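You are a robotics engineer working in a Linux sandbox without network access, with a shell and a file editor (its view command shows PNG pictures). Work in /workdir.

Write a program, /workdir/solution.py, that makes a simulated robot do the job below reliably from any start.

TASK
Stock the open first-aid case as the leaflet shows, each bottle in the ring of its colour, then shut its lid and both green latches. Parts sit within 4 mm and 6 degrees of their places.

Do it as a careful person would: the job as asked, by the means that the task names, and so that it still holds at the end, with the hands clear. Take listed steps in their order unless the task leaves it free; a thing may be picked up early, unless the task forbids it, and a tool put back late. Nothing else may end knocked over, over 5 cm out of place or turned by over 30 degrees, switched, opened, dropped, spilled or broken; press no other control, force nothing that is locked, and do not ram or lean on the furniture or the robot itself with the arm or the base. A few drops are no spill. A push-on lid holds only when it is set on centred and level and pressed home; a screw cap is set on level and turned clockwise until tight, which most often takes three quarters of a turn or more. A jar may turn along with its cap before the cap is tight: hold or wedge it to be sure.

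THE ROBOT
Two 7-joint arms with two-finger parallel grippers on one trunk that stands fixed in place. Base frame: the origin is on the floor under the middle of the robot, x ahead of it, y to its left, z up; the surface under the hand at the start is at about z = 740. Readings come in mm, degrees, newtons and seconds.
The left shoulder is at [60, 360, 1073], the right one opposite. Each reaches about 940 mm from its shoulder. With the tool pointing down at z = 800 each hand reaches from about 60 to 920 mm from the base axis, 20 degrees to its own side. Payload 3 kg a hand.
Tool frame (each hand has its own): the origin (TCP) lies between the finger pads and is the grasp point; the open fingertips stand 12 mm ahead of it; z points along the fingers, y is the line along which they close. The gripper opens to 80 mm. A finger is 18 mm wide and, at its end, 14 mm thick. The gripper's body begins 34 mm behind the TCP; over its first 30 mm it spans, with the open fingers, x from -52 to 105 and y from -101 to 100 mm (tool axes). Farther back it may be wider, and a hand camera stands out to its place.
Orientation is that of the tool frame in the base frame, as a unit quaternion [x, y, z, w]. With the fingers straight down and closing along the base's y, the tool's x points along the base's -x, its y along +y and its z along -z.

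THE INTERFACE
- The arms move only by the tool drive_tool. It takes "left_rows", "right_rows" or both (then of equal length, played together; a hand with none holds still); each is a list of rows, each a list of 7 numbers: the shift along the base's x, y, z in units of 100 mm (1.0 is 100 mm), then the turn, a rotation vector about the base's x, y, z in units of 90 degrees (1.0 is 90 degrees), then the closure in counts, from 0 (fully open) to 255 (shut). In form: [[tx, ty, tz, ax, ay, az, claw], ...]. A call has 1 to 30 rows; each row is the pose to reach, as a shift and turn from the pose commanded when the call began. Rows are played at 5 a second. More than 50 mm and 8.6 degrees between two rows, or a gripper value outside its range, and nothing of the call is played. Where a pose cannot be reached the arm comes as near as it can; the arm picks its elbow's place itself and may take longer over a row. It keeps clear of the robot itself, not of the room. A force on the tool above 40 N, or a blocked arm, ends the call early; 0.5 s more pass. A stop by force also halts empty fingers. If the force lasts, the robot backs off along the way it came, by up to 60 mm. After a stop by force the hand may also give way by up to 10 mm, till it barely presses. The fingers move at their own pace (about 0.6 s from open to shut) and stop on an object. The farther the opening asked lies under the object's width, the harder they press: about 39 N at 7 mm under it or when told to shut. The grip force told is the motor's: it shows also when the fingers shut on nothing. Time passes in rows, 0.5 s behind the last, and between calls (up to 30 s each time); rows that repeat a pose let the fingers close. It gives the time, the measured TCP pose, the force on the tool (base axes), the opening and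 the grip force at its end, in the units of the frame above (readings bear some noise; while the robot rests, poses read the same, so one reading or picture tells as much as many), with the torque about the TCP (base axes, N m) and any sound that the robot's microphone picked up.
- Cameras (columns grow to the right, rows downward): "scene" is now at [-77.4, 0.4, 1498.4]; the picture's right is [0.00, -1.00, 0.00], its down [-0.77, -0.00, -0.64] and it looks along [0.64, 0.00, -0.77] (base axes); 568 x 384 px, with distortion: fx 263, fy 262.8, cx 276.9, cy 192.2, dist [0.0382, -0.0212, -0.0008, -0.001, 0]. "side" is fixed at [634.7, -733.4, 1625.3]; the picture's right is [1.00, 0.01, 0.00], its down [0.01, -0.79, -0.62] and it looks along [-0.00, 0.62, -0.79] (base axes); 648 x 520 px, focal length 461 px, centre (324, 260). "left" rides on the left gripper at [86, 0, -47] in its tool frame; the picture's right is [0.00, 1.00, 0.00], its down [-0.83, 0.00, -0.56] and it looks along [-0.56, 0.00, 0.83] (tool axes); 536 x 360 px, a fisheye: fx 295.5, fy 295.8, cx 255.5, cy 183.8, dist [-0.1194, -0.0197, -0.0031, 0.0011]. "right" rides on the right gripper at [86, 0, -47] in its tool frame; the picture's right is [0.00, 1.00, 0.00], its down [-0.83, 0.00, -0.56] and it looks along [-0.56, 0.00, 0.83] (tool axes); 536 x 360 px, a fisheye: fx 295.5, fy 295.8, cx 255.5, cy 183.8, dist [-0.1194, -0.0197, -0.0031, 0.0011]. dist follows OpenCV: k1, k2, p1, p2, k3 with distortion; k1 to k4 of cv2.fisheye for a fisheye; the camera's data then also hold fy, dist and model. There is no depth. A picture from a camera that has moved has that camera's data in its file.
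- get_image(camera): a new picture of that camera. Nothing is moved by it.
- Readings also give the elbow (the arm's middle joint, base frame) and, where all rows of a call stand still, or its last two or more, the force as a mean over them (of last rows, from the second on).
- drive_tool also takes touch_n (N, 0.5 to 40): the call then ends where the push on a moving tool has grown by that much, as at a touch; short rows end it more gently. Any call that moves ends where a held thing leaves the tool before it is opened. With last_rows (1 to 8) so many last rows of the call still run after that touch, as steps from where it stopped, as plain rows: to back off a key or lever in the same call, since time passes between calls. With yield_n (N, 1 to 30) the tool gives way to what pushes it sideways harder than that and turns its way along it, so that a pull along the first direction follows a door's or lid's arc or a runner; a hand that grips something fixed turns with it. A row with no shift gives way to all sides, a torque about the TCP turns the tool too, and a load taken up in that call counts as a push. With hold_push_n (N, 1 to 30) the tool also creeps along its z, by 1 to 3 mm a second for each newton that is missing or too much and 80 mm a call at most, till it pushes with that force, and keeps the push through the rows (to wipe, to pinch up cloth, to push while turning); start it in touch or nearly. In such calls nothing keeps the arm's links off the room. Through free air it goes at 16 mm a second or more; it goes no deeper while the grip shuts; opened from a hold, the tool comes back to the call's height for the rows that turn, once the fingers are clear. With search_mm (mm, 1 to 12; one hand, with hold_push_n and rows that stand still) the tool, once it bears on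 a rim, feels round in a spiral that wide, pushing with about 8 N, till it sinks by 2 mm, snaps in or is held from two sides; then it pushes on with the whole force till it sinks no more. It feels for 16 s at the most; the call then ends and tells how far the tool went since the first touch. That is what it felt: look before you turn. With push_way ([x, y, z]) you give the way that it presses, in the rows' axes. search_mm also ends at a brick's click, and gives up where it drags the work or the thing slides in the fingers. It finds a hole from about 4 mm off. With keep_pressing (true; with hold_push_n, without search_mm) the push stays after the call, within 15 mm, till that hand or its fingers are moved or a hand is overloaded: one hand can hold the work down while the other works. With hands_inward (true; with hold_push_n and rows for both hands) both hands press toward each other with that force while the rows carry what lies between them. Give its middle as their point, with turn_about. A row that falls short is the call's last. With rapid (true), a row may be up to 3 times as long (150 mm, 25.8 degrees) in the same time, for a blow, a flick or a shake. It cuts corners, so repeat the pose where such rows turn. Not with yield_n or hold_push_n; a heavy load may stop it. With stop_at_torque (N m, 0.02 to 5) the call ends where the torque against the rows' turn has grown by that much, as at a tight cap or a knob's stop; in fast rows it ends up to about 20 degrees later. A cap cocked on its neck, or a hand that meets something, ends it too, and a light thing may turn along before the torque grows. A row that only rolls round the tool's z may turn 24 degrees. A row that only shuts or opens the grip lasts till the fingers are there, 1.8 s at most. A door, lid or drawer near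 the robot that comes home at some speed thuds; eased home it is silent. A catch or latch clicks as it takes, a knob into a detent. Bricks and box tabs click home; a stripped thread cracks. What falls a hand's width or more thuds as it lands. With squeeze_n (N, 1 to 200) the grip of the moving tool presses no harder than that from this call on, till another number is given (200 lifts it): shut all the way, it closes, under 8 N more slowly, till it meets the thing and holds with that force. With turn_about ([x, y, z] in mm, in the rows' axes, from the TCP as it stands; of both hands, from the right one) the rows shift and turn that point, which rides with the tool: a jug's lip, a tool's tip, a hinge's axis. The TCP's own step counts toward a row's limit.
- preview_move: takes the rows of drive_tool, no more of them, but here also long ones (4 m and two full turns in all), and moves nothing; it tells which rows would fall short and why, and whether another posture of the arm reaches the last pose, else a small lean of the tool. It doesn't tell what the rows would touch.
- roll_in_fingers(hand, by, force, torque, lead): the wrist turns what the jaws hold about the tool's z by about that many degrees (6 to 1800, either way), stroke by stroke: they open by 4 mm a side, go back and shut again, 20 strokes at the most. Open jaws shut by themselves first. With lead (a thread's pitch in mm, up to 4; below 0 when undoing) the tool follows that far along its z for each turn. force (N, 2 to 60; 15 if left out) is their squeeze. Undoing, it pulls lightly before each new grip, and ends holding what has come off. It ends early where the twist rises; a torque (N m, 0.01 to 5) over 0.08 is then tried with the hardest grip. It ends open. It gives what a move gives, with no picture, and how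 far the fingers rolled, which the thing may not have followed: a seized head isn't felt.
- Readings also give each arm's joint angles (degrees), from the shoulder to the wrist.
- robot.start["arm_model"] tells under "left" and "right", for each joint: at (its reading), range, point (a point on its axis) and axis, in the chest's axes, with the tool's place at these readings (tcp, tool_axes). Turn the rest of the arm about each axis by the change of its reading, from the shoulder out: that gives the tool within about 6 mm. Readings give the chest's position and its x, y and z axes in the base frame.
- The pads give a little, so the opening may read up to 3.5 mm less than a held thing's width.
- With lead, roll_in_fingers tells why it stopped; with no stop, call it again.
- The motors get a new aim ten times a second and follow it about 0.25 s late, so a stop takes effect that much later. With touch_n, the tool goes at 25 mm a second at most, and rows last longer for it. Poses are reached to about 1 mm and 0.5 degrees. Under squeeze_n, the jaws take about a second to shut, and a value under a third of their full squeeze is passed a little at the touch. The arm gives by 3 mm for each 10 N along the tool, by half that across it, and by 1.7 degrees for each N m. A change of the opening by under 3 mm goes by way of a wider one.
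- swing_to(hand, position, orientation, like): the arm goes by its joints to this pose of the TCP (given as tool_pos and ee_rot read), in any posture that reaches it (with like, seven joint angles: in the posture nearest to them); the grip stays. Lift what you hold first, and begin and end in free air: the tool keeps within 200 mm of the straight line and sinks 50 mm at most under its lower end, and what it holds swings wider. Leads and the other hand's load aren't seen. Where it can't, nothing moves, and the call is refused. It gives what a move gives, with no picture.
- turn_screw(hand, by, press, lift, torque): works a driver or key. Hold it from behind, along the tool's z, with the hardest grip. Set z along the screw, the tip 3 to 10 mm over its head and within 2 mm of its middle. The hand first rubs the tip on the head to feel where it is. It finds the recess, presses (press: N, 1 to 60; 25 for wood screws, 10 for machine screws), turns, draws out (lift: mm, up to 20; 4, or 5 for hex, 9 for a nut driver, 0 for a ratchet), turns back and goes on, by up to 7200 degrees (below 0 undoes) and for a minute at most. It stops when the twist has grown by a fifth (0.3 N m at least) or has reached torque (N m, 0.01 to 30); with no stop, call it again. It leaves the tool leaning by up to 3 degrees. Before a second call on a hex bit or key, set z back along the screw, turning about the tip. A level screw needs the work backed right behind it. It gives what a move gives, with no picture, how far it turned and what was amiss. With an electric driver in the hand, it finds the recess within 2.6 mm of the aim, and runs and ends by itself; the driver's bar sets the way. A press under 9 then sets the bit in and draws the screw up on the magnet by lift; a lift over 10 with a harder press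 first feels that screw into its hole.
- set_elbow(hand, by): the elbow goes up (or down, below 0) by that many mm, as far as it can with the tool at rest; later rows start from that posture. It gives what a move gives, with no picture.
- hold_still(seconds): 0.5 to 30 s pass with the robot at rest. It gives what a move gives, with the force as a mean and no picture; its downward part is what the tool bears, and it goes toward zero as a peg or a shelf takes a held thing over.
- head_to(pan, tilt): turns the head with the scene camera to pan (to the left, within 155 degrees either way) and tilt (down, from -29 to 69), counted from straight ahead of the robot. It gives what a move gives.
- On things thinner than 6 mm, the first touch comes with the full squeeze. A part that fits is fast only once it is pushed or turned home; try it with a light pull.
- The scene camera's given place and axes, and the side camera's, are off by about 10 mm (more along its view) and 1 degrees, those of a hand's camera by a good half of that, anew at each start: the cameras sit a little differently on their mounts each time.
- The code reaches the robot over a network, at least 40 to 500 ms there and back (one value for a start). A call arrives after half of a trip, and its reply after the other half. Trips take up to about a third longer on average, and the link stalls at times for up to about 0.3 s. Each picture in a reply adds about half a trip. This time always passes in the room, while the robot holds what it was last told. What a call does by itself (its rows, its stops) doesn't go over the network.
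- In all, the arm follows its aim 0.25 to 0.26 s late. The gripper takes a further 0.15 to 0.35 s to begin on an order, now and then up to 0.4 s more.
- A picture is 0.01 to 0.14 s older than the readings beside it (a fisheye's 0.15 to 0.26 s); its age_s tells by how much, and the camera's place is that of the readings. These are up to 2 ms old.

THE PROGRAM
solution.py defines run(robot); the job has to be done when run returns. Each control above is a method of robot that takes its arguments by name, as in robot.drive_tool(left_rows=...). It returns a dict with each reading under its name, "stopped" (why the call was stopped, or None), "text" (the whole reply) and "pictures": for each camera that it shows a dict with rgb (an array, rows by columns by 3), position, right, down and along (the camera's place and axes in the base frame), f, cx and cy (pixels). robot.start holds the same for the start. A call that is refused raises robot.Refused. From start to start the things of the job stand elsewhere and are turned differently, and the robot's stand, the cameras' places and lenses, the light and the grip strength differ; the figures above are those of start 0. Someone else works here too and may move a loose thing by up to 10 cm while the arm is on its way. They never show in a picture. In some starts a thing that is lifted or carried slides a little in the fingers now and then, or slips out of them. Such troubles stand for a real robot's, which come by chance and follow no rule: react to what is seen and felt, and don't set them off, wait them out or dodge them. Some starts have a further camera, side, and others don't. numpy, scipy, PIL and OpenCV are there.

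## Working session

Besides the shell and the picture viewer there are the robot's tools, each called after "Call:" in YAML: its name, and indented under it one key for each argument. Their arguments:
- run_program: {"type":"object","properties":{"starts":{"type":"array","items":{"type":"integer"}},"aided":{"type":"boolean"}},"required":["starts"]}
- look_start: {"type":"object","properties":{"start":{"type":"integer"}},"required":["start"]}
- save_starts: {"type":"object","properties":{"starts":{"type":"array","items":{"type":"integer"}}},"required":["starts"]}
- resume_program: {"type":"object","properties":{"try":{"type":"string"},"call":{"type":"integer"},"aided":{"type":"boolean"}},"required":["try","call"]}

Start 0 reads:
time_s: 0.0
left_tool_pos: [635.8, 171.3, 1031.8]
left_ee_rot: [0.0, 1.0, 0.0, 0.0]
left_ft_force: [0.2, -0.8, -0.6]
left_ft_torque: [0.0, 0.0, 0.0]
left_gripper_width: 79.7
left_finger_force: 0.0
left_joint angles: [11.8, 12.0, 6.7, 109.0, -1.6, 59.1, 19.2]
left_elbow: [201.9, 320.4, 1365.8]
right_tool_pos: [567.7, -232.4, 1060.3]
right_ee_rot: [0.0, 1.0, 0.0, 0.0]
right_ft_force: [-1.2, -1.2, 0.3]
right_ft_torque: [0.01, 0.01, 0.0]
right_gripper_width: 80.1
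right_finger_force: 0.0
right_joint angles: [9.2, -3.4, 4.9, 124.3, 0.3, 59.2, 13.9]
right_elbow: [120.6, -343.7, 1393.8]
chest position: [-0.0, 0.1, 1072.9]
chest axes: [[1.0, -0.0002, 0.0], [0.0002, 1.0, 0.0], [0.0, 0.0, 1.0]]
head pan, tilt: [0.3, 50.1]
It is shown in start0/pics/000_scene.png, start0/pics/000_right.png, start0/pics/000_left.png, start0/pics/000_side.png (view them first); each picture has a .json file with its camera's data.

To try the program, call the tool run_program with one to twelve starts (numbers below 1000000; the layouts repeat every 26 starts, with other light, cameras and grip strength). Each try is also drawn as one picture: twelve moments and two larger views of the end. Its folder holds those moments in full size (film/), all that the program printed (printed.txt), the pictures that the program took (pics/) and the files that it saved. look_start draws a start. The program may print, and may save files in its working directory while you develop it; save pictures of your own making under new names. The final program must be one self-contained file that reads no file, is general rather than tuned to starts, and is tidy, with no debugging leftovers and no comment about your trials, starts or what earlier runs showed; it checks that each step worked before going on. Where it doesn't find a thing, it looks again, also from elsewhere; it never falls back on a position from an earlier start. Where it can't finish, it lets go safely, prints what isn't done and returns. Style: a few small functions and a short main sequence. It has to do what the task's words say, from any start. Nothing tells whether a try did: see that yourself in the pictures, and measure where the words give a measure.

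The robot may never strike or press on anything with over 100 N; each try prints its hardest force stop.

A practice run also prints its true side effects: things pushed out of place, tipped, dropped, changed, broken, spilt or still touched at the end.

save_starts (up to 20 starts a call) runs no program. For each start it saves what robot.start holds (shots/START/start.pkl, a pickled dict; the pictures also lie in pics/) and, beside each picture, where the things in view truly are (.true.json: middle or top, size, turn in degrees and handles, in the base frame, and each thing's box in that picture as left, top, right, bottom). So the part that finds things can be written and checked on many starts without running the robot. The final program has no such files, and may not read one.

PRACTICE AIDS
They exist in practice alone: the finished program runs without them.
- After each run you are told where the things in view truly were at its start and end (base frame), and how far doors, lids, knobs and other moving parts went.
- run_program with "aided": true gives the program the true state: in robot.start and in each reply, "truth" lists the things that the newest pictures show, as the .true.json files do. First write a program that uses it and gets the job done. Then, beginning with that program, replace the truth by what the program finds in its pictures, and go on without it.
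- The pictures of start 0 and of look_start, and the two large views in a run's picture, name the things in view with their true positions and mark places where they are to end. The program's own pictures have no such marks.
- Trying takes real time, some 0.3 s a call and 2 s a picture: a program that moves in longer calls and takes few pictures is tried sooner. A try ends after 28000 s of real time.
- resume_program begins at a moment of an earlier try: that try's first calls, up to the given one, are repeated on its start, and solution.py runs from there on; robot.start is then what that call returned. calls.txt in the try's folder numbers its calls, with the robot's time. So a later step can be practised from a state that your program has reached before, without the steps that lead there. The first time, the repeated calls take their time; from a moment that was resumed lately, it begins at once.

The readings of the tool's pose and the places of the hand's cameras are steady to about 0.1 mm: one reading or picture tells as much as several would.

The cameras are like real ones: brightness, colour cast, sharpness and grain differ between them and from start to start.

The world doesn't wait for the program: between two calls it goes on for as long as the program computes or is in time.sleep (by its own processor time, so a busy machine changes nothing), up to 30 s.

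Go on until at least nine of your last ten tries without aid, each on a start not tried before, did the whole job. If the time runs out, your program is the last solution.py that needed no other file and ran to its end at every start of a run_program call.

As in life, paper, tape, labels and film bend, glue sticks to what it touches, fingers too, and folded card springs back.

```bash
cd /workdir; ls -laR . | head -60; cat start0/pics/*.json; nproc; free -g; python3 -c "import cv2, scipy, numpy; print(cv2.__version__, scipy.__version__, numpy.__version__)"; pip list 2>/dev/null
```

```text
.:
total 16
drwxr-xr-x  4 agent agent 4096 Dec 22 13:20 .
drwxr-xr-x 22 root  root  4096 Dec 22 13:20 ..
drwxr-xr-x  2 agent agent 4096 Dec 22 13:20 pics
drwxr-xr-x  3 agent agent 4096 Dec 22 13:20 start0

./pics:
total 8
drwxr-xr-x 2 agent agent 4096 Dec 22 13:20 .
drwxr-xr-x 4 agent agent 4096 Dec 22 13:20 ..

./start0:
total 12
drwxr-xr-x 3 agent agent 4096 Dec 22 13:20 .
drwxr-xr-x 4 agent agent 4096 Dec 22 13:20 ..
drwxr-xr-x 2 agent agent 4096 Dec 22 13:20 pics

./start0/pics:
total 1316
drwxr-xr-x 2 agent agent   4096 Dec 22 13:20 .
drwxr-xr-x 3 agent agent   4096 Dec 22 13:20 ..
-rw-r--r-- 1 agent agent    269 Jan  1  1970 000_left.json
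-rw-r--r-- 1 agent agent 267833 Jan  1  1970 000_left.png
-rw-r--r-- 1 agent agent    271 Jan  1  1970 000_right.json
-rw-r--r-- 1 agent agent 288120 Jan  1  1970 000_right.png
-rw-r--r-- 1 agent agent    270 Jan  1  1970 000_scene.json
-rw-r--r-- 1 agent agent 299290 Jan  1  1970 000_scene.png
-rw-r--r-- 1 agent agent    191 Jan  1  1970 000_side.json
-rw-r--r-- 1 agent agent 455520 Jan  1  1970 000_side.png
{"position": [549.9, 171.5, 1078.9], "right": [-0.0008, 1.0, 0.0003], "down": [0.827, 0.0005, 0.5622], "along": [0.5622, 0.0007, -0.827], "f": 295.5, "cx": 255.5, "cy": 183.8, "fy": 295.8, "dist": [-0.1194, -0.0197, -0.0031, 0.0011], "model": "fisheye", "age_s": 0.237}{"position": [481.6, -232.9, 1108.1], "right": [-0.0011, 1.0, 0.0001], "down": [0.8269, 0.0007, 0.5623], "along": [0.5623, 0.0008, -0.8269], "f": 295.5, "cx": 255.5, "cy": 183.8, "fy": 295.8, "dist": [-0.1194, -0.0197, -0.0031, 0.0011], "model": "fisheye", "age_s": 0.24}{"position": [-77.4, 0.4, 1498.4], "right": [0.0046, -1.0, 0.0], "down": [-0.7673, -0.0035, -0.6413], "along": [0.6413, 0.0029, -0.7673], "f": 263.0, "cx": 276.9, "cy": 192.2, "fy": 262.8, "dist": [0.0382, -0.0212, -0.0008, -0.001, 0], "model": "radial", "age_s": 0.128}{"position": [634.7, -733.4, 1625.3], "right": [1.0, 0.0064, 0.0], "down": [0.005, -0.7871, -0.6168], "along": [-0.0039, 0.6168, -0.7871], "f": 461.2, "cx": 324.0, "cy": 260.0, "age_s": 0.13}2
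               total        used        free      shared  buff/cache   available
Mem:               3           0           3           0           0           3
Swap:              0           0           0
4.12.0 1.16.1 2.3.5
```

View /workdir/start0/pics/000_scene.png

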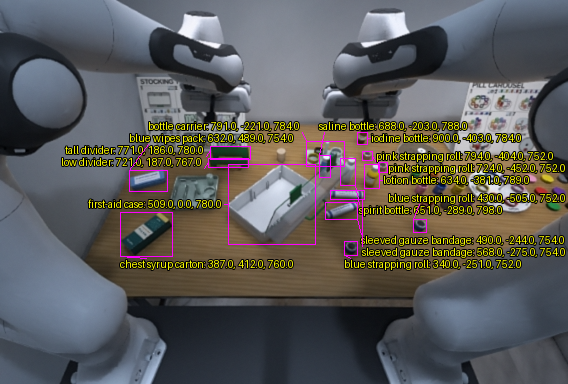

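View /workdir/start0/pics/000_right.png

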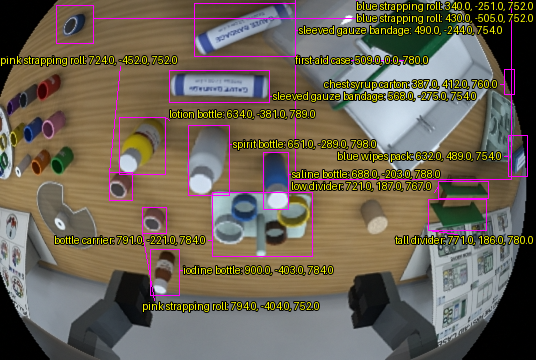

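View /workdir/start0/pics/000_left.png

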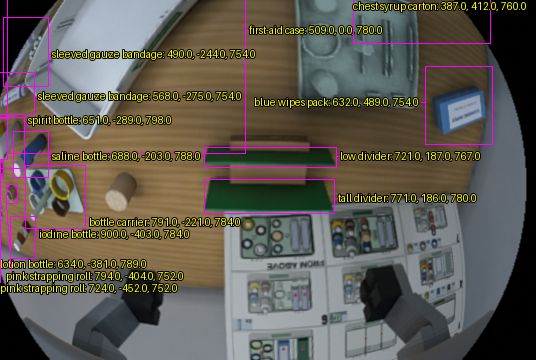

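View /workdir/start0/pics/000_side.png

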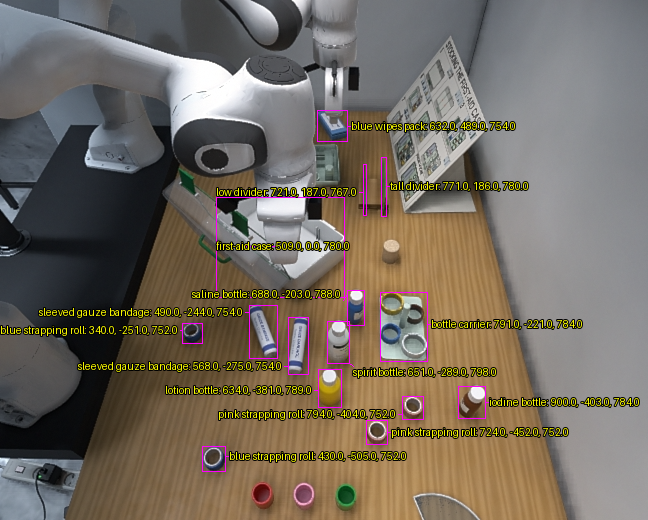

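Call:
save_starts:
  starts: [0,1,2,3,4,5,6,7,8,9,10,11,12,13,14,15,16,17,18,19]

```text
shots/0: start.pkl, pics/000_scene.true.json, pics/000_right.true.json, pics/000_left.true.json, pics/000_side.true.json
shots/1: start.pkl, pics/000_scene.true.json, pics/000_right.true.json, pics/000_left.true.json, pics/000_side.true.json
shots/2: start.pkl, pics/000_scene.true.json, pics/000_right.true.json, pics/000_left.true.json, pics/000_side.true.json
shots/3: start.pkl, pics/000_scene.true.json, pics/000_right.true.json, pics/000_left.true.json, pics/000_side.true.json
shots/4: start.pkl, pics/000_scene.true.json, pics/000_right.true.json, pics/000_left.true.json, pics/000_side.true.json
shots/5: start.pkl, pics/000_scene.true.json, pics/000_right.true.json, pics/000_left.true.json, pics/000_side.true.json
shots/6: start.pkl, pics/000_scene.true.json, pics/000_right.true.json, pics/000_left.true.json, pics/000_side.true.json
shots/7: start.pkl, pics/000_scene.true.json, pics/000_right.true.json, pics/000_left.true.json, pics/000_side.true.json
shots/8: start.pkl, pics/000_scene.true.json, pics/000_right.true.json, pics/000_left.true.json, pics/000_side.true.json
shots/9: start.pkl, pics/000_scene.true.json, pics/000_right.true.json, pics/000_left.true.json, pics/000_side.true.json
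shots/10: start.pkl, pics/000_scene.true.json, pics/000_right.true.json, pics/000_left.true.json, pics/000_side.true.json
shots/11: start.pkl, pics/000_scene.true.json, pics/000_right.true.json, pics/000_left.true.json, pics/000_side.true.json
shots/12: start.pkl, pics/000_scene.true.json, pics/000_right.true.json, pics/000_left.true.json, pics/000_side.true.json
shots/13: start.pkl, pics/000_scene.true.json, pics/000_right.true.json, pics/000_left.true.json, pics/000_side.true.json
shots/14: start.pkl, pics/000_scene.true.json, pics/000_right.true.json, pics/000_left.true.json, pics/000_side.true.json
shots/15: start.pkl, pics/000_scene.true.json, pics/000_right.true.json, pics/000_left.true.json, pics/000_side.true.json
shots/16: start.pkl, pics/000_scene.true.json, pics/000_right.true.json, pics/000_left.true.json, pics/000_side.true.json
shots/17: start.pkl, pics/000_scene.true.json, pics/000_right.true.json, pics/000_left.true.json, pics/000_side.true.json
shots/18: start.pkl, pics/000_scene.true.json, pics/000_right.true.json, pics/000_left.true.json, pics/000_side.true.json
shots/19: start.pkl, pics/000_scene.true.json, pics/000_right.true.json, pics/000_left.true.json, pics/000_side.true.json
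```

Call:
look_start:
  start: 1

```text
time_s: 0.0
left_tool_pos: [549.2, 156.1, 1083.1]
left_ee_rot: [0.0, 1.0, 0.0, 0.0]
left_ft_force: [0.3, -0.5, 0.3]
left_ft_torque: [0.02, 0.01, 0.01]
left_gripper_width: 80.1
left_finger_force: 0.1
left_joint angles: [17.6, -3.5, 5.0, 120.9, 0.3, 62.6, 22.4]
left_elbow: [118.0, 332.2, 1394.2]
right_tool_pos: [576.8, -356.0, 1060.2]
right_ee_rot: [0.0, 1.0, 0.0, 0.0]
right_ft_force: [0.6, 0.5, 0.2]
right_ft_torque: [-0.04, -0.03, -0.01]
right_gripper_width: 80.3
right_finger_force: 0.1
right_joint angles: [0.4, -4.5, 0.1, 125.6, 0.0, 59.0, 0.4]
right_elbow: [117.1, -359.5, 1394.6]
chest position: [-0.1, -0.0, 1073.0]
chest axes: [[1.0, -0.0002, 0.0], [0.0002, 1.0, 0.0], [0.0, 0.0, 1.0]]
head pan, tilt: [-3.0, 50.4]
pictures: runs/002_start1/pics/000_scene.png, runs/002_start1/pics/000_right.png, runs/002_start1/pics/000_left.png, runs/002_start1/pics/000_side.png
```

```bash
cd /workdir; ls shots/0 shots/0/pics; python3 -c "
import json
for c in ['scene','right','left','side']:
    d=json.load(open('shots/0/pics/000_%s.true.json'%c))
    print(c,type(d))
    if isinstance(d,dict):
        for k,v in d.items():
            if isinstance(v,list):
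                for e in v: print('  ',k,e)
            else: print(k,v)
    else:
        for e in d: print('  ',e)
    break
import pickle
s=pickle.load(open('shots/0/start.pkl','rb'))
for k,v in s.items():
    if k!='pictures': print(k,v)
print({k:list(v.keys()) for k,v in s['pictures'].items()})
"
```

```text
shots/0:
pics
start.pkl

shots/0/pics:
000_left.json
000_left.png
000_left.true.json
000_right.json
000_right.png
000_right.true.json
000_scene.json
000_scene.png
000_scene.true.json
000_side.json
000_side.png
000_side.true.json
scene <class 'dict'>
time_s 0.0
   things {'name': 'first-aid case', 'centre': [509.0, 0.0, 780.0], 'size': [277.0, 182.0, 80.0], 'yaw': 138.0, 'tilt': 0, 'foot_top_z': [740.0, 820.0], 'box': [228, 164, 315, 244]}
   things {'name': 'low divider', 'centre': [721.0, 187.0, 767.0], 'size': [158.0, 3.0, 42.0], 'yaw': -92.0, 'tilt': 0, 'foot_top_z': [746.0, 788.0], 'box': [208, 158, 248, 167]}
   things {'name': 'tall divider', 'centre': [771.0, 186.0, 780.0], 'size': [158.0, 3.0, 68.0], 'yaw': -92.0, 'tilt': 0, 'foot_top_z': [746.0, 814.0], 'box': [210, 146, 250, 159]}
   things {'name': 'chest syrup carton', 'centre': [387.0, 412.0, 760.0], 'size': [52.0, 142.0, 40.0], 'yaw': 52.0, 'tilt': 0, 'foot_top_z': [740.0, 780.0], 'box': [120, 212, 172, 256]}
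   things {'name': 'blue wipes pack', 'centre': [632.0, 489.0, 754.0], 'size': [52.0, 122.0, 29.0], 'yaw': -157.0, 'tilt': 0, 'foot_top_z': [740.0, 769.0], 'box': [129, 170, 167, 191]}
   things {'name': 'spirit bottle', 'centre': [651.0, -289.0, 798.0], 'size': [43.0, 43.0, 116.0], 'yaw': 60.0, 'tilt': 0, 'foot_top_z': [740.0, 856.0], 'box': [340, 158, 355, 185]}
   things {'name': 'lotion bottle', 'centre': [634.0, -381.0, 789.0], 'size': [43.0, 43.0, 98.0], 'yaw': -168.0, 'tilt': 0, 'foot_top_z': [740.0, 838.0], 'box': [364, 164, 379, 188]}
   things {'name': 'saline bottle', 'centre': [688.0, -203.0, 788.0], 'size': [33.0, 33.0, 96.0], 'yaw': 80.0, 'tilt': 0, 'foot_top_z': [740.0, 836.0], 'box': [319, 155, 330, 177]}
   things {'name': 'iodine bottle', 'centre': [900.0, -403.0, 784.0], 'size': [33.0, 33.0, 88.0], 'yaw': -116.0, 'tilt': 0, 'foot_top_z': [740.0, 828.0], 'box': [357, 132, 367, 144]}
   things {'name': 'bottle carrier', 'centre': [791.0, -221.0, 784.0], 'size': [94.0, 158.0, 88.0], 'yaw': 178.0, 'tilt': 0, 'foot_top_z': [740.0, 828.0], 'box': [306, 141, 344, 166]}
   things {'name': 'sleeved gauze bandage', 'centre': [490.0, -244.0, 754.0], 'size': [28.0, 28.0, 122.0], 'yaw': -157.0, 'tilt': 90, 'foot_top_z': [739.0, 769.0], 'box': [325, 202, 357, 219]}
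   things {'name': 'sleeved gauze bandage', 'centre': [568.0, -275.0, 754.0], 'size': [28.0, 28.0, 122.0], 'yaw': 176.0, 'tilt': 90, 'foot_top_z': [739.0, 769.0], 'box': [330, 190, 364, 199]}
   things {'name': 'pink strapping roll', 'centre': [794.0, -404.0, 752.0], 'size': [36.0, 36.0, 25.0], 'yaw': -74.0, 'tilt': 0, 'foot_top_z': [740.0, 765.0], 'box': [362, 151, 372, 160]}
   things {'name': 'pink strapping roll', 'centre': [724.0, -452.0, 752.0], 'size': [36.0, 36.0, 25.0], 'yaw': -52.0, 'tilt': 0, 'foot_top_z': [740.0, 765.0], 'box': [378, 162, 387, 172]}
   things {'name': 'blue strapping roll', 'centre': [430.0, -505.0, 752.0], 'size': [36.0, 36.0, 25.0], 'yaw': 118.0, 'tilt': 0, 'foot_top_z': [740.0, 765.0], 'box': [413, 219, 426, 232]}
   things {'name': 'blue strapping roll', 'centre': [340.0, -251.0, 752.0], 'size': [36.0, 36.0, 25.0], 'yaw': 149.0, 'tilt': 0, 'foot_top_z': [740.0, 765.0], 'box': [344, 241, 357, 255]}
stopped None
text time_s: 0.0
left_tool_pos: [635.8, 171.3, 1031.8]
left_ee_rot: [0.0, 1.0, 0.0, 0.0]
left_ft_force: [0.2, -0.8, -0.6]
left_ft_torque: [0.0, 0.0, 0.0]
left_gripper_width: 79.7
left_finger_force: 0.0
left_joint angles: [11.8, 12.0, 6.7, 109.0, -1.6, 59.1, 19.2]
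left_elbow: [201.9, 320.4, 1365.8]
right_tool_pos: [567.7, -232.4, 1060.3]
right_ee_rot: [0.0, 1.0, 0.0, 0.0]
right_ft_force: [-1.2, -1.2, 0.3]
right_ft_torque: [0.01, 0.01, 0.0]
right_gripper_width: 80.1
right_finger_force: 0.0
right_joint angles: [9.2, -3.4, 4.9, 124.3, 0.3, 59.2, 13.9]
right_elbow: [120.6, -343.7, 1393.8]
chest position: [-0.0, 0.1, 1072.9]
chest axes: [[1.0, -0.0002, 0.0], [0.0002, 1.0, 0.0], [0.0, 0.0, 1.0]]
head pan, tilt: [0.3, 50.1]
time_s 0.0
left_tool_pos [635.8, 171.3, 1031.8]
left_ee_rot [0.0, 1.0, 0.0, 0.0]
left_ft_force [0.2, -0.8, -0.6]
left_ft_torque [0.0, 0.0, 0.0]
left_gripper_width 79.7
left_finger_force 0.0
left_joint angles [11.8, 12.0, 6.7, 109.0, -1.6, 59.1, 19.2]
left_elbow [201.9, 320.4, 1365.8]
right_tool_pos [567.7, -232.4, 1060.3]
right_ee_rot [0.0, 1.0, 0.0, 0.0]
right_ft_force [-1.2, -1.2, 0.3]
right_ft_torque [0.01, 0.01, 0.0]
right_gripper_width 80.1
right_finger_force 0.0
right_joint angles [9.2, -3.4, 4.9, 124.3, 0.3, 59.2, 13.9]
right_elbow [120.6, -343.7, 1393.8]
chest position [-0.0, 0.1, 1072.9]
chest axes [[1.0, -0.0002, 0.0], [0.0002, 1.0, 0.0], [0.0, 0.0, 1.0]]
head pan, tilt [0.3, 50.1]
arm_model {'left': {'at': [11.82, 11.99, 6.72, 108.98, -1.63, 59.11, 19.22], 'range': [[-164.0, 164.0], [-99.0, 99.0], [-164.0, 164.0], [6.0, 174.0], [-164.0, 164.0], [-33.0, 179.0], [-209.0, 119.0]], 'point': [[60.0, 360.0, 0.0], [60.0, 360.0, 0.0], [124.2, 346.6, 309.1], [200.7, 320.7, 292.1], [552.6, 200.4, 165.8], [552.6, 200.4, 165.8], [635.7, 171.4, 58.8]], 'axis': [[0.0, 0.0, -1.0], [0.2049, 0.9788, 0.0], [-0.2033, 0.0426, -0.9782], [0.3156, 0.9486, -0.0243], [-0.8103, 0.2827, 0.5132], [0.3295, 0.9442, 0.0001], [-0.0001, 0.0, 1.0]], 'slides': [False, False, False, False, False, False, False], 'tcp': [635.7, 171.4, -41.2], 'tool_axes':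 [[-1.0, 0.0002, -0.0001], [0.0002, 1.0, 0.0], [0.0001, 0.0, -1.0]]}, 'right': {'at': [9.17, -3.44, 4.9, 124.25, 0.34, 59.17, 13.89], 'range': [[-164.0, 164.0], [-99.0, 99.0], [-164.0, 164.0], [6.0, 174.0], [-164.0, 164.0], [-33.0, 179.0], [-209.0, 119.0]], 'point': [[60.0, -360.0, 0.0], [60.0, -360.0, 0.0], [41.3, -363.0, 315.4], [121.2, -343.0, 320.4], [482.2, -253.2, 194.4], [482.2, -253.2, 194.4], [567.6, -232.1, 87.4]], 'axis': [[0.0, 0.0, 1.0], [-0.1594, 0.9872, 0.0], [-0.0592, -0.0096, 0.9982], [-0.243, 0.97, -0.0051], [0.8336, 0.2061, -0.5124], [-0.24, 0.9708, 0.0], [0.0, 0.0, -1.0]], 'slides': [False, False, False, False, False, False, False], 'tcp': [567.6, -232.1, -12.6], 'tool_axes': [[-1.0, 0.0001, 0.0], [0.0001, 1.0, 0.0], [0.0, 0.0, -1.0]]}}
{'scene': ['position', 'right', 'down', 'along', 'f', 'cx', 'cy', 'fy', 'dist', 'model', 'age_s', 'rgb'], 'right': ['position', 'right', 'down', 'along', 'f', 'cx', 'cy', 'fy', 'dist', 'model', 'age_s', 'rgb'], 'left': ['position', 'right', 'down', 'along', 'f', 'cx', 'cy', 'fy', 'dist', 'model', 'age_s', 'rgb'], 'side': ['position', 'right', 'down', 'along', 'f', 'cx', 'cy', 'age_s', 'rgb']}
```

Call:
save_starts:
  starts: [20,21,22,23,24,25,26,27,28,29,52,53]

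```text
shots/20: start.pkl, pics/000_scene.true.json, pics/000_right.true.json, pics/000_left.true.json, pics/000_side.true.json
shots/21: start.pkl, pics/000_scene.true.json, pics/000_right.true.json, pics/000_left.true.json, pics/000_side.true.json
shots/22: start.pkl, pics/000_scene.true.json, pics/000_right.true.json, pics/000_left.true.json, pics/000_side.true.json
shots/23: start.pkl, pics/000_scene.true.json, pics/000_right.true.json, pics/000_left.true.json, pics/000_side.true.json
shots/24: start.pkl, pics/000_scene.true.json, pics/000_right.true.json, pics/000_left.true.json, pics/000_side.true.json
shots/25: start.pkl, pics/000_scene.true.json, pics/000_right.true.json, pics/000_left.true.json, pics/000_side.true.json
shots/26: start.pkl, pics/000_scene.true.json, pics/000_right.true.json, pics/000_left.true.json, pics/000_side.true.json
shots/27: start.pkl, pics/000_scene.true.json, pics/000_right.true.json, pics/000_left.true.json, pics/000_side.true.json
shots/28: start.pkl, pics/000_scene.true.json, pics/000_right.true.json, pics/000_left.true.json, pics/000_side.true.json
shots/29: start.pkl, pics/000_scene.true.json, pics/000_right.true.json, pics/000_left.true.json, pics/000_side.true.json
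shots/52: start.pkl, pics/000_scene.true.json, pics/000_right.true.json, pics/000_left.true.json, pics/000_side.true.json
shots/53: start.pkl, pics/000_scene.true.json, pics/000_right.true.json, pics/000_left.true.json, pics/000_side.true.json
```

View /workdir/runs/002_start1/pics/000_scene.png

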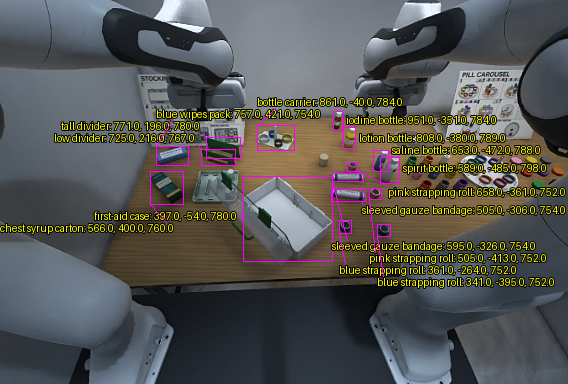

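```bash
cd /workdir; cat > util.py <<'E'
import json,glob,os,pickle,numpy as np,cv2
def truth(s):
    out={}
    for f in glob.glob(f'/workdir/shots/{s}/pics/*.true.json'):
        d=json.load(open(f))
        for t in d['things']:
            out[(t['name'],tuple(t.get('centre',[])))]=t
    return list(out.values())
def start(s): return pickle.load(open(f'/workdir/shots/{s}/start.pkl','rb'))
def save(n,im): cv2.imwrite(n,np.ascontiguousarray(im[...,::-1]) if im.ndim==3 else im)
def load(n): return cv2.imread(n)[...,::-1].copy()
def tile(ims,c):
    h=max(i.shape[0] for i in ims);w=max(i.shape[1] for i in ims)
    r=(len(ims)+c-1)//c
    o=np.zeros((r*h,c*w,3),np.uint8)
    for k,i in enumerate(ims):
        if i.ndim==2: i=np.dstack([i]*3)
        o[k//c*h:k//c*h+i.shape[0],k%c*w:k%c*w+i.shape[1]]=i
    return o
def up(im,k): return cv2.resize(im,None,fx=k,fy=k,interpolation=cv2.INTER_CUBIC)
E
python3 -c "
from util import *
import collections
D=collections.defaultdict(list)
for s in list(range(26)):
    for t in truth(s): D[t['name']].append((s,t))
    print(s,list(start(s)['pictures']),end='; ')
print()
for n,l in D.items():
    c=np.array([t['centre'] for s,t in l])
    print(n,len(l),set(tuple(t['size']) for s,t in l),c.min(0),c.max(0),set(t['tilt'] for s,t in l), set(k for s,t in l for k in t))
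for s,t in D['first-aid case']: print(s,t['centre'],t['yaw'])
for s in (0,26,52,1,27,53): print(s,[(t['centre'],t['yaw']) for t in truth(s) if 'case' in t['name'] or 'carrier' in t['name']],list(start(s)['pictures']))
for s in range(6): print({k:(v['f'],v['cx'],v['cy'],v.get('dist'),v['rgb'].shape) for k,v in start(s)['pictures'].items()})
"
```

```text
0 ['scene', 'right', 'left', 'side']; 1 ['scene', 'right', 'left', 'side']; 2 ['scene', 'right', 'left', 'side']; 3 ['scene', 'right', 'left', 'side']; 4 ['scene', 'right', 'left', 'side']; 5 ['scene', 'right', 'left', 'side']; 6 ['scene', 'right', 'left', 'side']; 7 ['scene', 'right', 'left', 'side']; 8 ['scene', 'right', 'left', 'side']; 9 ['scene', 'right', 'left', 'side']; 10 ['scene', 'right', 'left', 'side']; 11 ['scene', 'right', 'left', 'side']; 12 ['scene', 'right', 'left', 'side']; 13 ['scene', 'right', 'left', 'side']; 14 ['scene', 'right', 'left', 'side']; 15 ['scene', 'right', 'left', 'side']; 16 ['scene', 'right', 'left', 'side']; 17 ['scene', 'right', 'left', 'side']; 18 ['scene', 'right', 'left', 'side']; 19 ['scene', 'right', 'left', 'side']; 20 ['scene', 'right', 'left', 'side']; 21 ['scene', 'right', 'left', 'side']; 22 ['scene', 'right', 'left', 'side']; 23 ['scene', 'right', 'left', 'side']; 24 ['scene', 'right', 'left', 'side']; 25 ['scene', 'right', 'left', 'side']; 
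first-aid case 26 {(277.0, 182.0, 80.0)} [397. -73. 780.] [687. 133. 780.] {0} {'size', 'centre', 'name', 'foot_top_z', 'tilt', 'box', 'yaw'}
low divider 26 {(158.0, 3.0, 42.0)} [664. 100. 767.] [811. 395. 767.] {0} {'size', 'centre', 'name', 'foot_top_z', 'tilt', 'box', 'yaw'}
tall divider 26 {(158.0, 3.0, 68.0)} [711.  90. 780.] [861. 388. 780.] {0} {'size', 'centre', 'name', 'foot_top_z', 'tilt', 'box', 'yaw'}
chest syrup carton 26 {(52.0, 142.0, 40.0)} [370. 358. 760.] [769. 571. 760.] {0} {'size', 'centre', 'name', 'foot_top_z', 'tilt', 'box', 'yaw'}
blue wipes pack 26 {(52.0, 122.0, 29.0)} [563. 290. 754.] [822. 610. 754.] {0} {'size', 'centre', 'name', 'foot_top_z', 'tilt', 'box', 'yaw'}
spirit bottle 26 {(43.0, 43.0, 116.0)} [ 330. -521.  798.] [905. -80. 798.] {0} {'size', 'centre', 'name', 'foot_top_z', 'tilt', 'box', 'yaw'}
lotion bottle 26 {(43.0, 43.0, 98.0)} [ 340. -531.  789.] [ 897. -162.  789.] {0} {'size', 'centre', 'name', 'foot_top_z', 'tilt', 'box', 'yaw'}
saline bottle 26 {(33.0, 33.0, 96.0)} [ 375. -506.  788.] [899. 102. 788.] {0} {'size', 'centre', 'name', 'foot_top_z', 'tilt', 'box', 'yaw'}
iodine bottle 26 {(33.0, 33.0, 88.0)} [ 366. -536.  784.] [959.  29. 784.] {0} {'size', 'centre', 'name', 'foot_top_z', 'tilt', 'box', 'yaw'}
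bottle carrier 26 {(94.0, 158.0, 88.0)} [ 731. -331.  784.] [940.  39. 784.] {0} {'size', 'centre', 'name', 'foot_top_z', 'tilt', 'box', 'yaw'}
sleeved gauze bandage 52 {(28.0, 28.0, 122.0)} [ 399. -342.  754.] [729. -31. 754.] {90} {'size', 'centre', 'name', 'foot_top_z', 'tilt', 'box', 'yaw'}
pink strapping roll 52 {(36.0, 36.0, 25.0)} [ 312. -548.  752.] [923.  41. 752.] {0} {'size', 'centre', 'name', 'foot_top_z', 'tilt', 'box', 'yaw'}
blue strapping roll 52 {(36.0, 36.0, 25.0)} [ 267. -539.  752.] [938.  70. 752.] {0} {'size', 'centre', 'name', 'foot_top_z', 'tilt', 'box', 'yaw'}
0 [509.0, 0.0, 780.0] 138.0
1 [397.0, -54.0, 780.0] 39.0
2 [527.0, 71.0, 780.0] 172.0
3 [444.0, -5.0, 780.0] -138.0
4 [629.0, 44.0, 780.0] 84.0
5 [554.0, -73.0, 780.0] 4.0
6 [478.0, -48.0, 780.0] 172.0
7 [414.0, 41.0, 780.0] -179.0
8 [467.0, 133.0, 780.0] 82.0
9 [640.0, -7.0, 780.0] 178.0
10 [594.0, 27.0, 780.0] -3.0
11 [593.0, 45.0, 780.0] -100.0
12 [400.0, -52.0, 780.0] 7.0
13 [417.0, -21.0, 780.0] 160.0
14 [672.0, -56.0, 780.0] 69.0
15 [668.0, 53.0, 780.0] 175.0
16 [604.0, -36.0, 780.0] -90.0
17 [615.0, 116.0, 780.0] -89.0
18 [658.0, 59.0, 780.0] 8.0
19 [547.0, 23.0, 780.0] 17.0
20 [444.0, -16.0, 780.0] -2.0
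21 [588.0, -68.0, 780.0] -97.0
22 [549.0, -69.0, 780.0] 97.0
23 [687.0, 62.0, 780.0] 0.0
24 [638.0, 84.0, 780.0] 22.0
25 [632.0, -63.0, 780.0] -179.0
0 [([509.0, 0.0, 780.0], 138.0), ([791.0, -221.0, 784.0], 178.0)] ['scene', 'right', 'left', 'side']
26 [([509.0, 0.0, 780.0], 138.0), ([791.0, -221.0, 784.0], 178.0)] ['scene', 'right', 'left', 'side']
52 [([509.0, 0.0, 780.0], 138.0), ([791.0, -221.0, 784.0], 178.0)] ['scene', 'right', 'left', 'side']
1 [([397.0, -54.0, 780.0], 39.0), ([861.0, -40.0, 784.0], -25.0)] ['scene', 'right', 'left', 'side']
27 [([397.0, -54.0, 780.0], 39.0), ([861.0, -40.0, 784.0], -25.0)] ['scene', 'right', 'left', 'side']
53 [([397.0, -54.0, 780.0], 39.0), ([861.0, -40.0, 784.0], -25.0)] ['scene', 'right', 'left', 'side']
{'scene': (263.0, 276.9, 192.2, array([ 0.0382, -0.0212, -0.0008, -0.001 ,  0.    ]), (384, 568, 3)), 'right': (295.5, 255.5, 183.8, array([-0.1194, -0.0197, -0.0031,  0.0011]), (360, 536, 3)), 'left': (295.5, 255.5, 183.8, array([-0.1194, -0.0197, -0.0031,  0.0011]), (360, 536, 3)), 'side': (461.2, 324.0, 260.0, None, (520, 648, 3))}
{'scene': (246.4, 276.9, 192.2, array([ 0.0382, -0.0212, -0.0008, -0.001 ,  0.    ]), (384, 568, 3)), 'right': (295.5, 255.5, 183.8, array([-0.1194, -0.0197, -0.0031,  0.0011]), (360, 536, 3)), 'left': (295.5, 255.5, 183.8, array([-0.1194, -0.0197, -0.0031,  0.0011]), (360, 536, 3)), 'side': (516.6, 324.0, 260.0, None, (520, 648, 3))}
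{'scene': (242.9, 276.9, 192.2, array([ 0.0382, -0.0212, -0.0008, -0.001 ,  0.    ]), (384, 568, 3)), 'right': (295.5, 255.5, 183.8, array([-0.1194, -0.0197, -0.0031,  0.0011]), (360, 536, 3)), 'left': (295.5, 255.5, 183.8, array([-0.1194, -0.0197, -0.0031,  0.0011]), (360, 536, 3)), 'side': (460.0, 324.0, 260.0, None, (520, 648, 3))}
{'scene': (298.0, 276.9, 192.2, array([ 0.0382, -0.0212, -0.0008, -0.001 ,  0.    ]), (384, 568, 3)), 'right': (295.5, 255.5, 183.8, array([-0.1194, -0.0197, -0.0031,  0.0011]), (360, 536, 3)), 'left': (295.5, 255.5, 183.8, array([-0.1194, -0.0197, -0.0031,  0.0011]), (360, 536, 3)), 'side': (459.3, 324.0, 260.0, None, (520, 648, 3))}
{'scene': (279.1, 276.9, 192.2, array([ 0.0382, -0.0212, -0.0008, -0.001 ,  0.    ]), (384, 568, 3)), 'right': (295.5, 255.5, 183.8, array([-0.1194, -0.0197, -0.0031,  0.0011]), (360, 536, 3)), 'left': (295.5, 255.5, 183.8, array([-0.1194, -0.0197, -0.0031,  0.0011]), (360, 536, 3)), 'side': (505.9, 324.0, 260.0, None, (520, 648, 3))}
{'scene': (248.2, 276.9, 192.2, array([ 0.0382, -0.0212, -0.0008, -0.001 ,  0.    ]), (384, 568, 3)), 'right': (295.5, 255.5, 183.8, array([-0.1194, -0.0197, -0.0031,  0.0011]), (360, 536, 3)), 'left': (295.5, 255.5, 183.8, array([-0.1194, -0.0197, -0.0031,  0.0011]), (360, 536, 3)), 'side': (677.6, 324.0, 260.0, None, (520, 648, 3))}
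```

```bash
cd /workdir; mkdir -p v; python3 -c "
from util import *
save('v/a.png',tile([start(s)['pictures']['side']['rgb'] for s in range(6)],3))
save('v/b.png',tile([up(start(s)['pictures']['scene']['rgb'][50:320,70:520],1.4) for s in range(0,12)],3))
"
```

```text
(no output)
```

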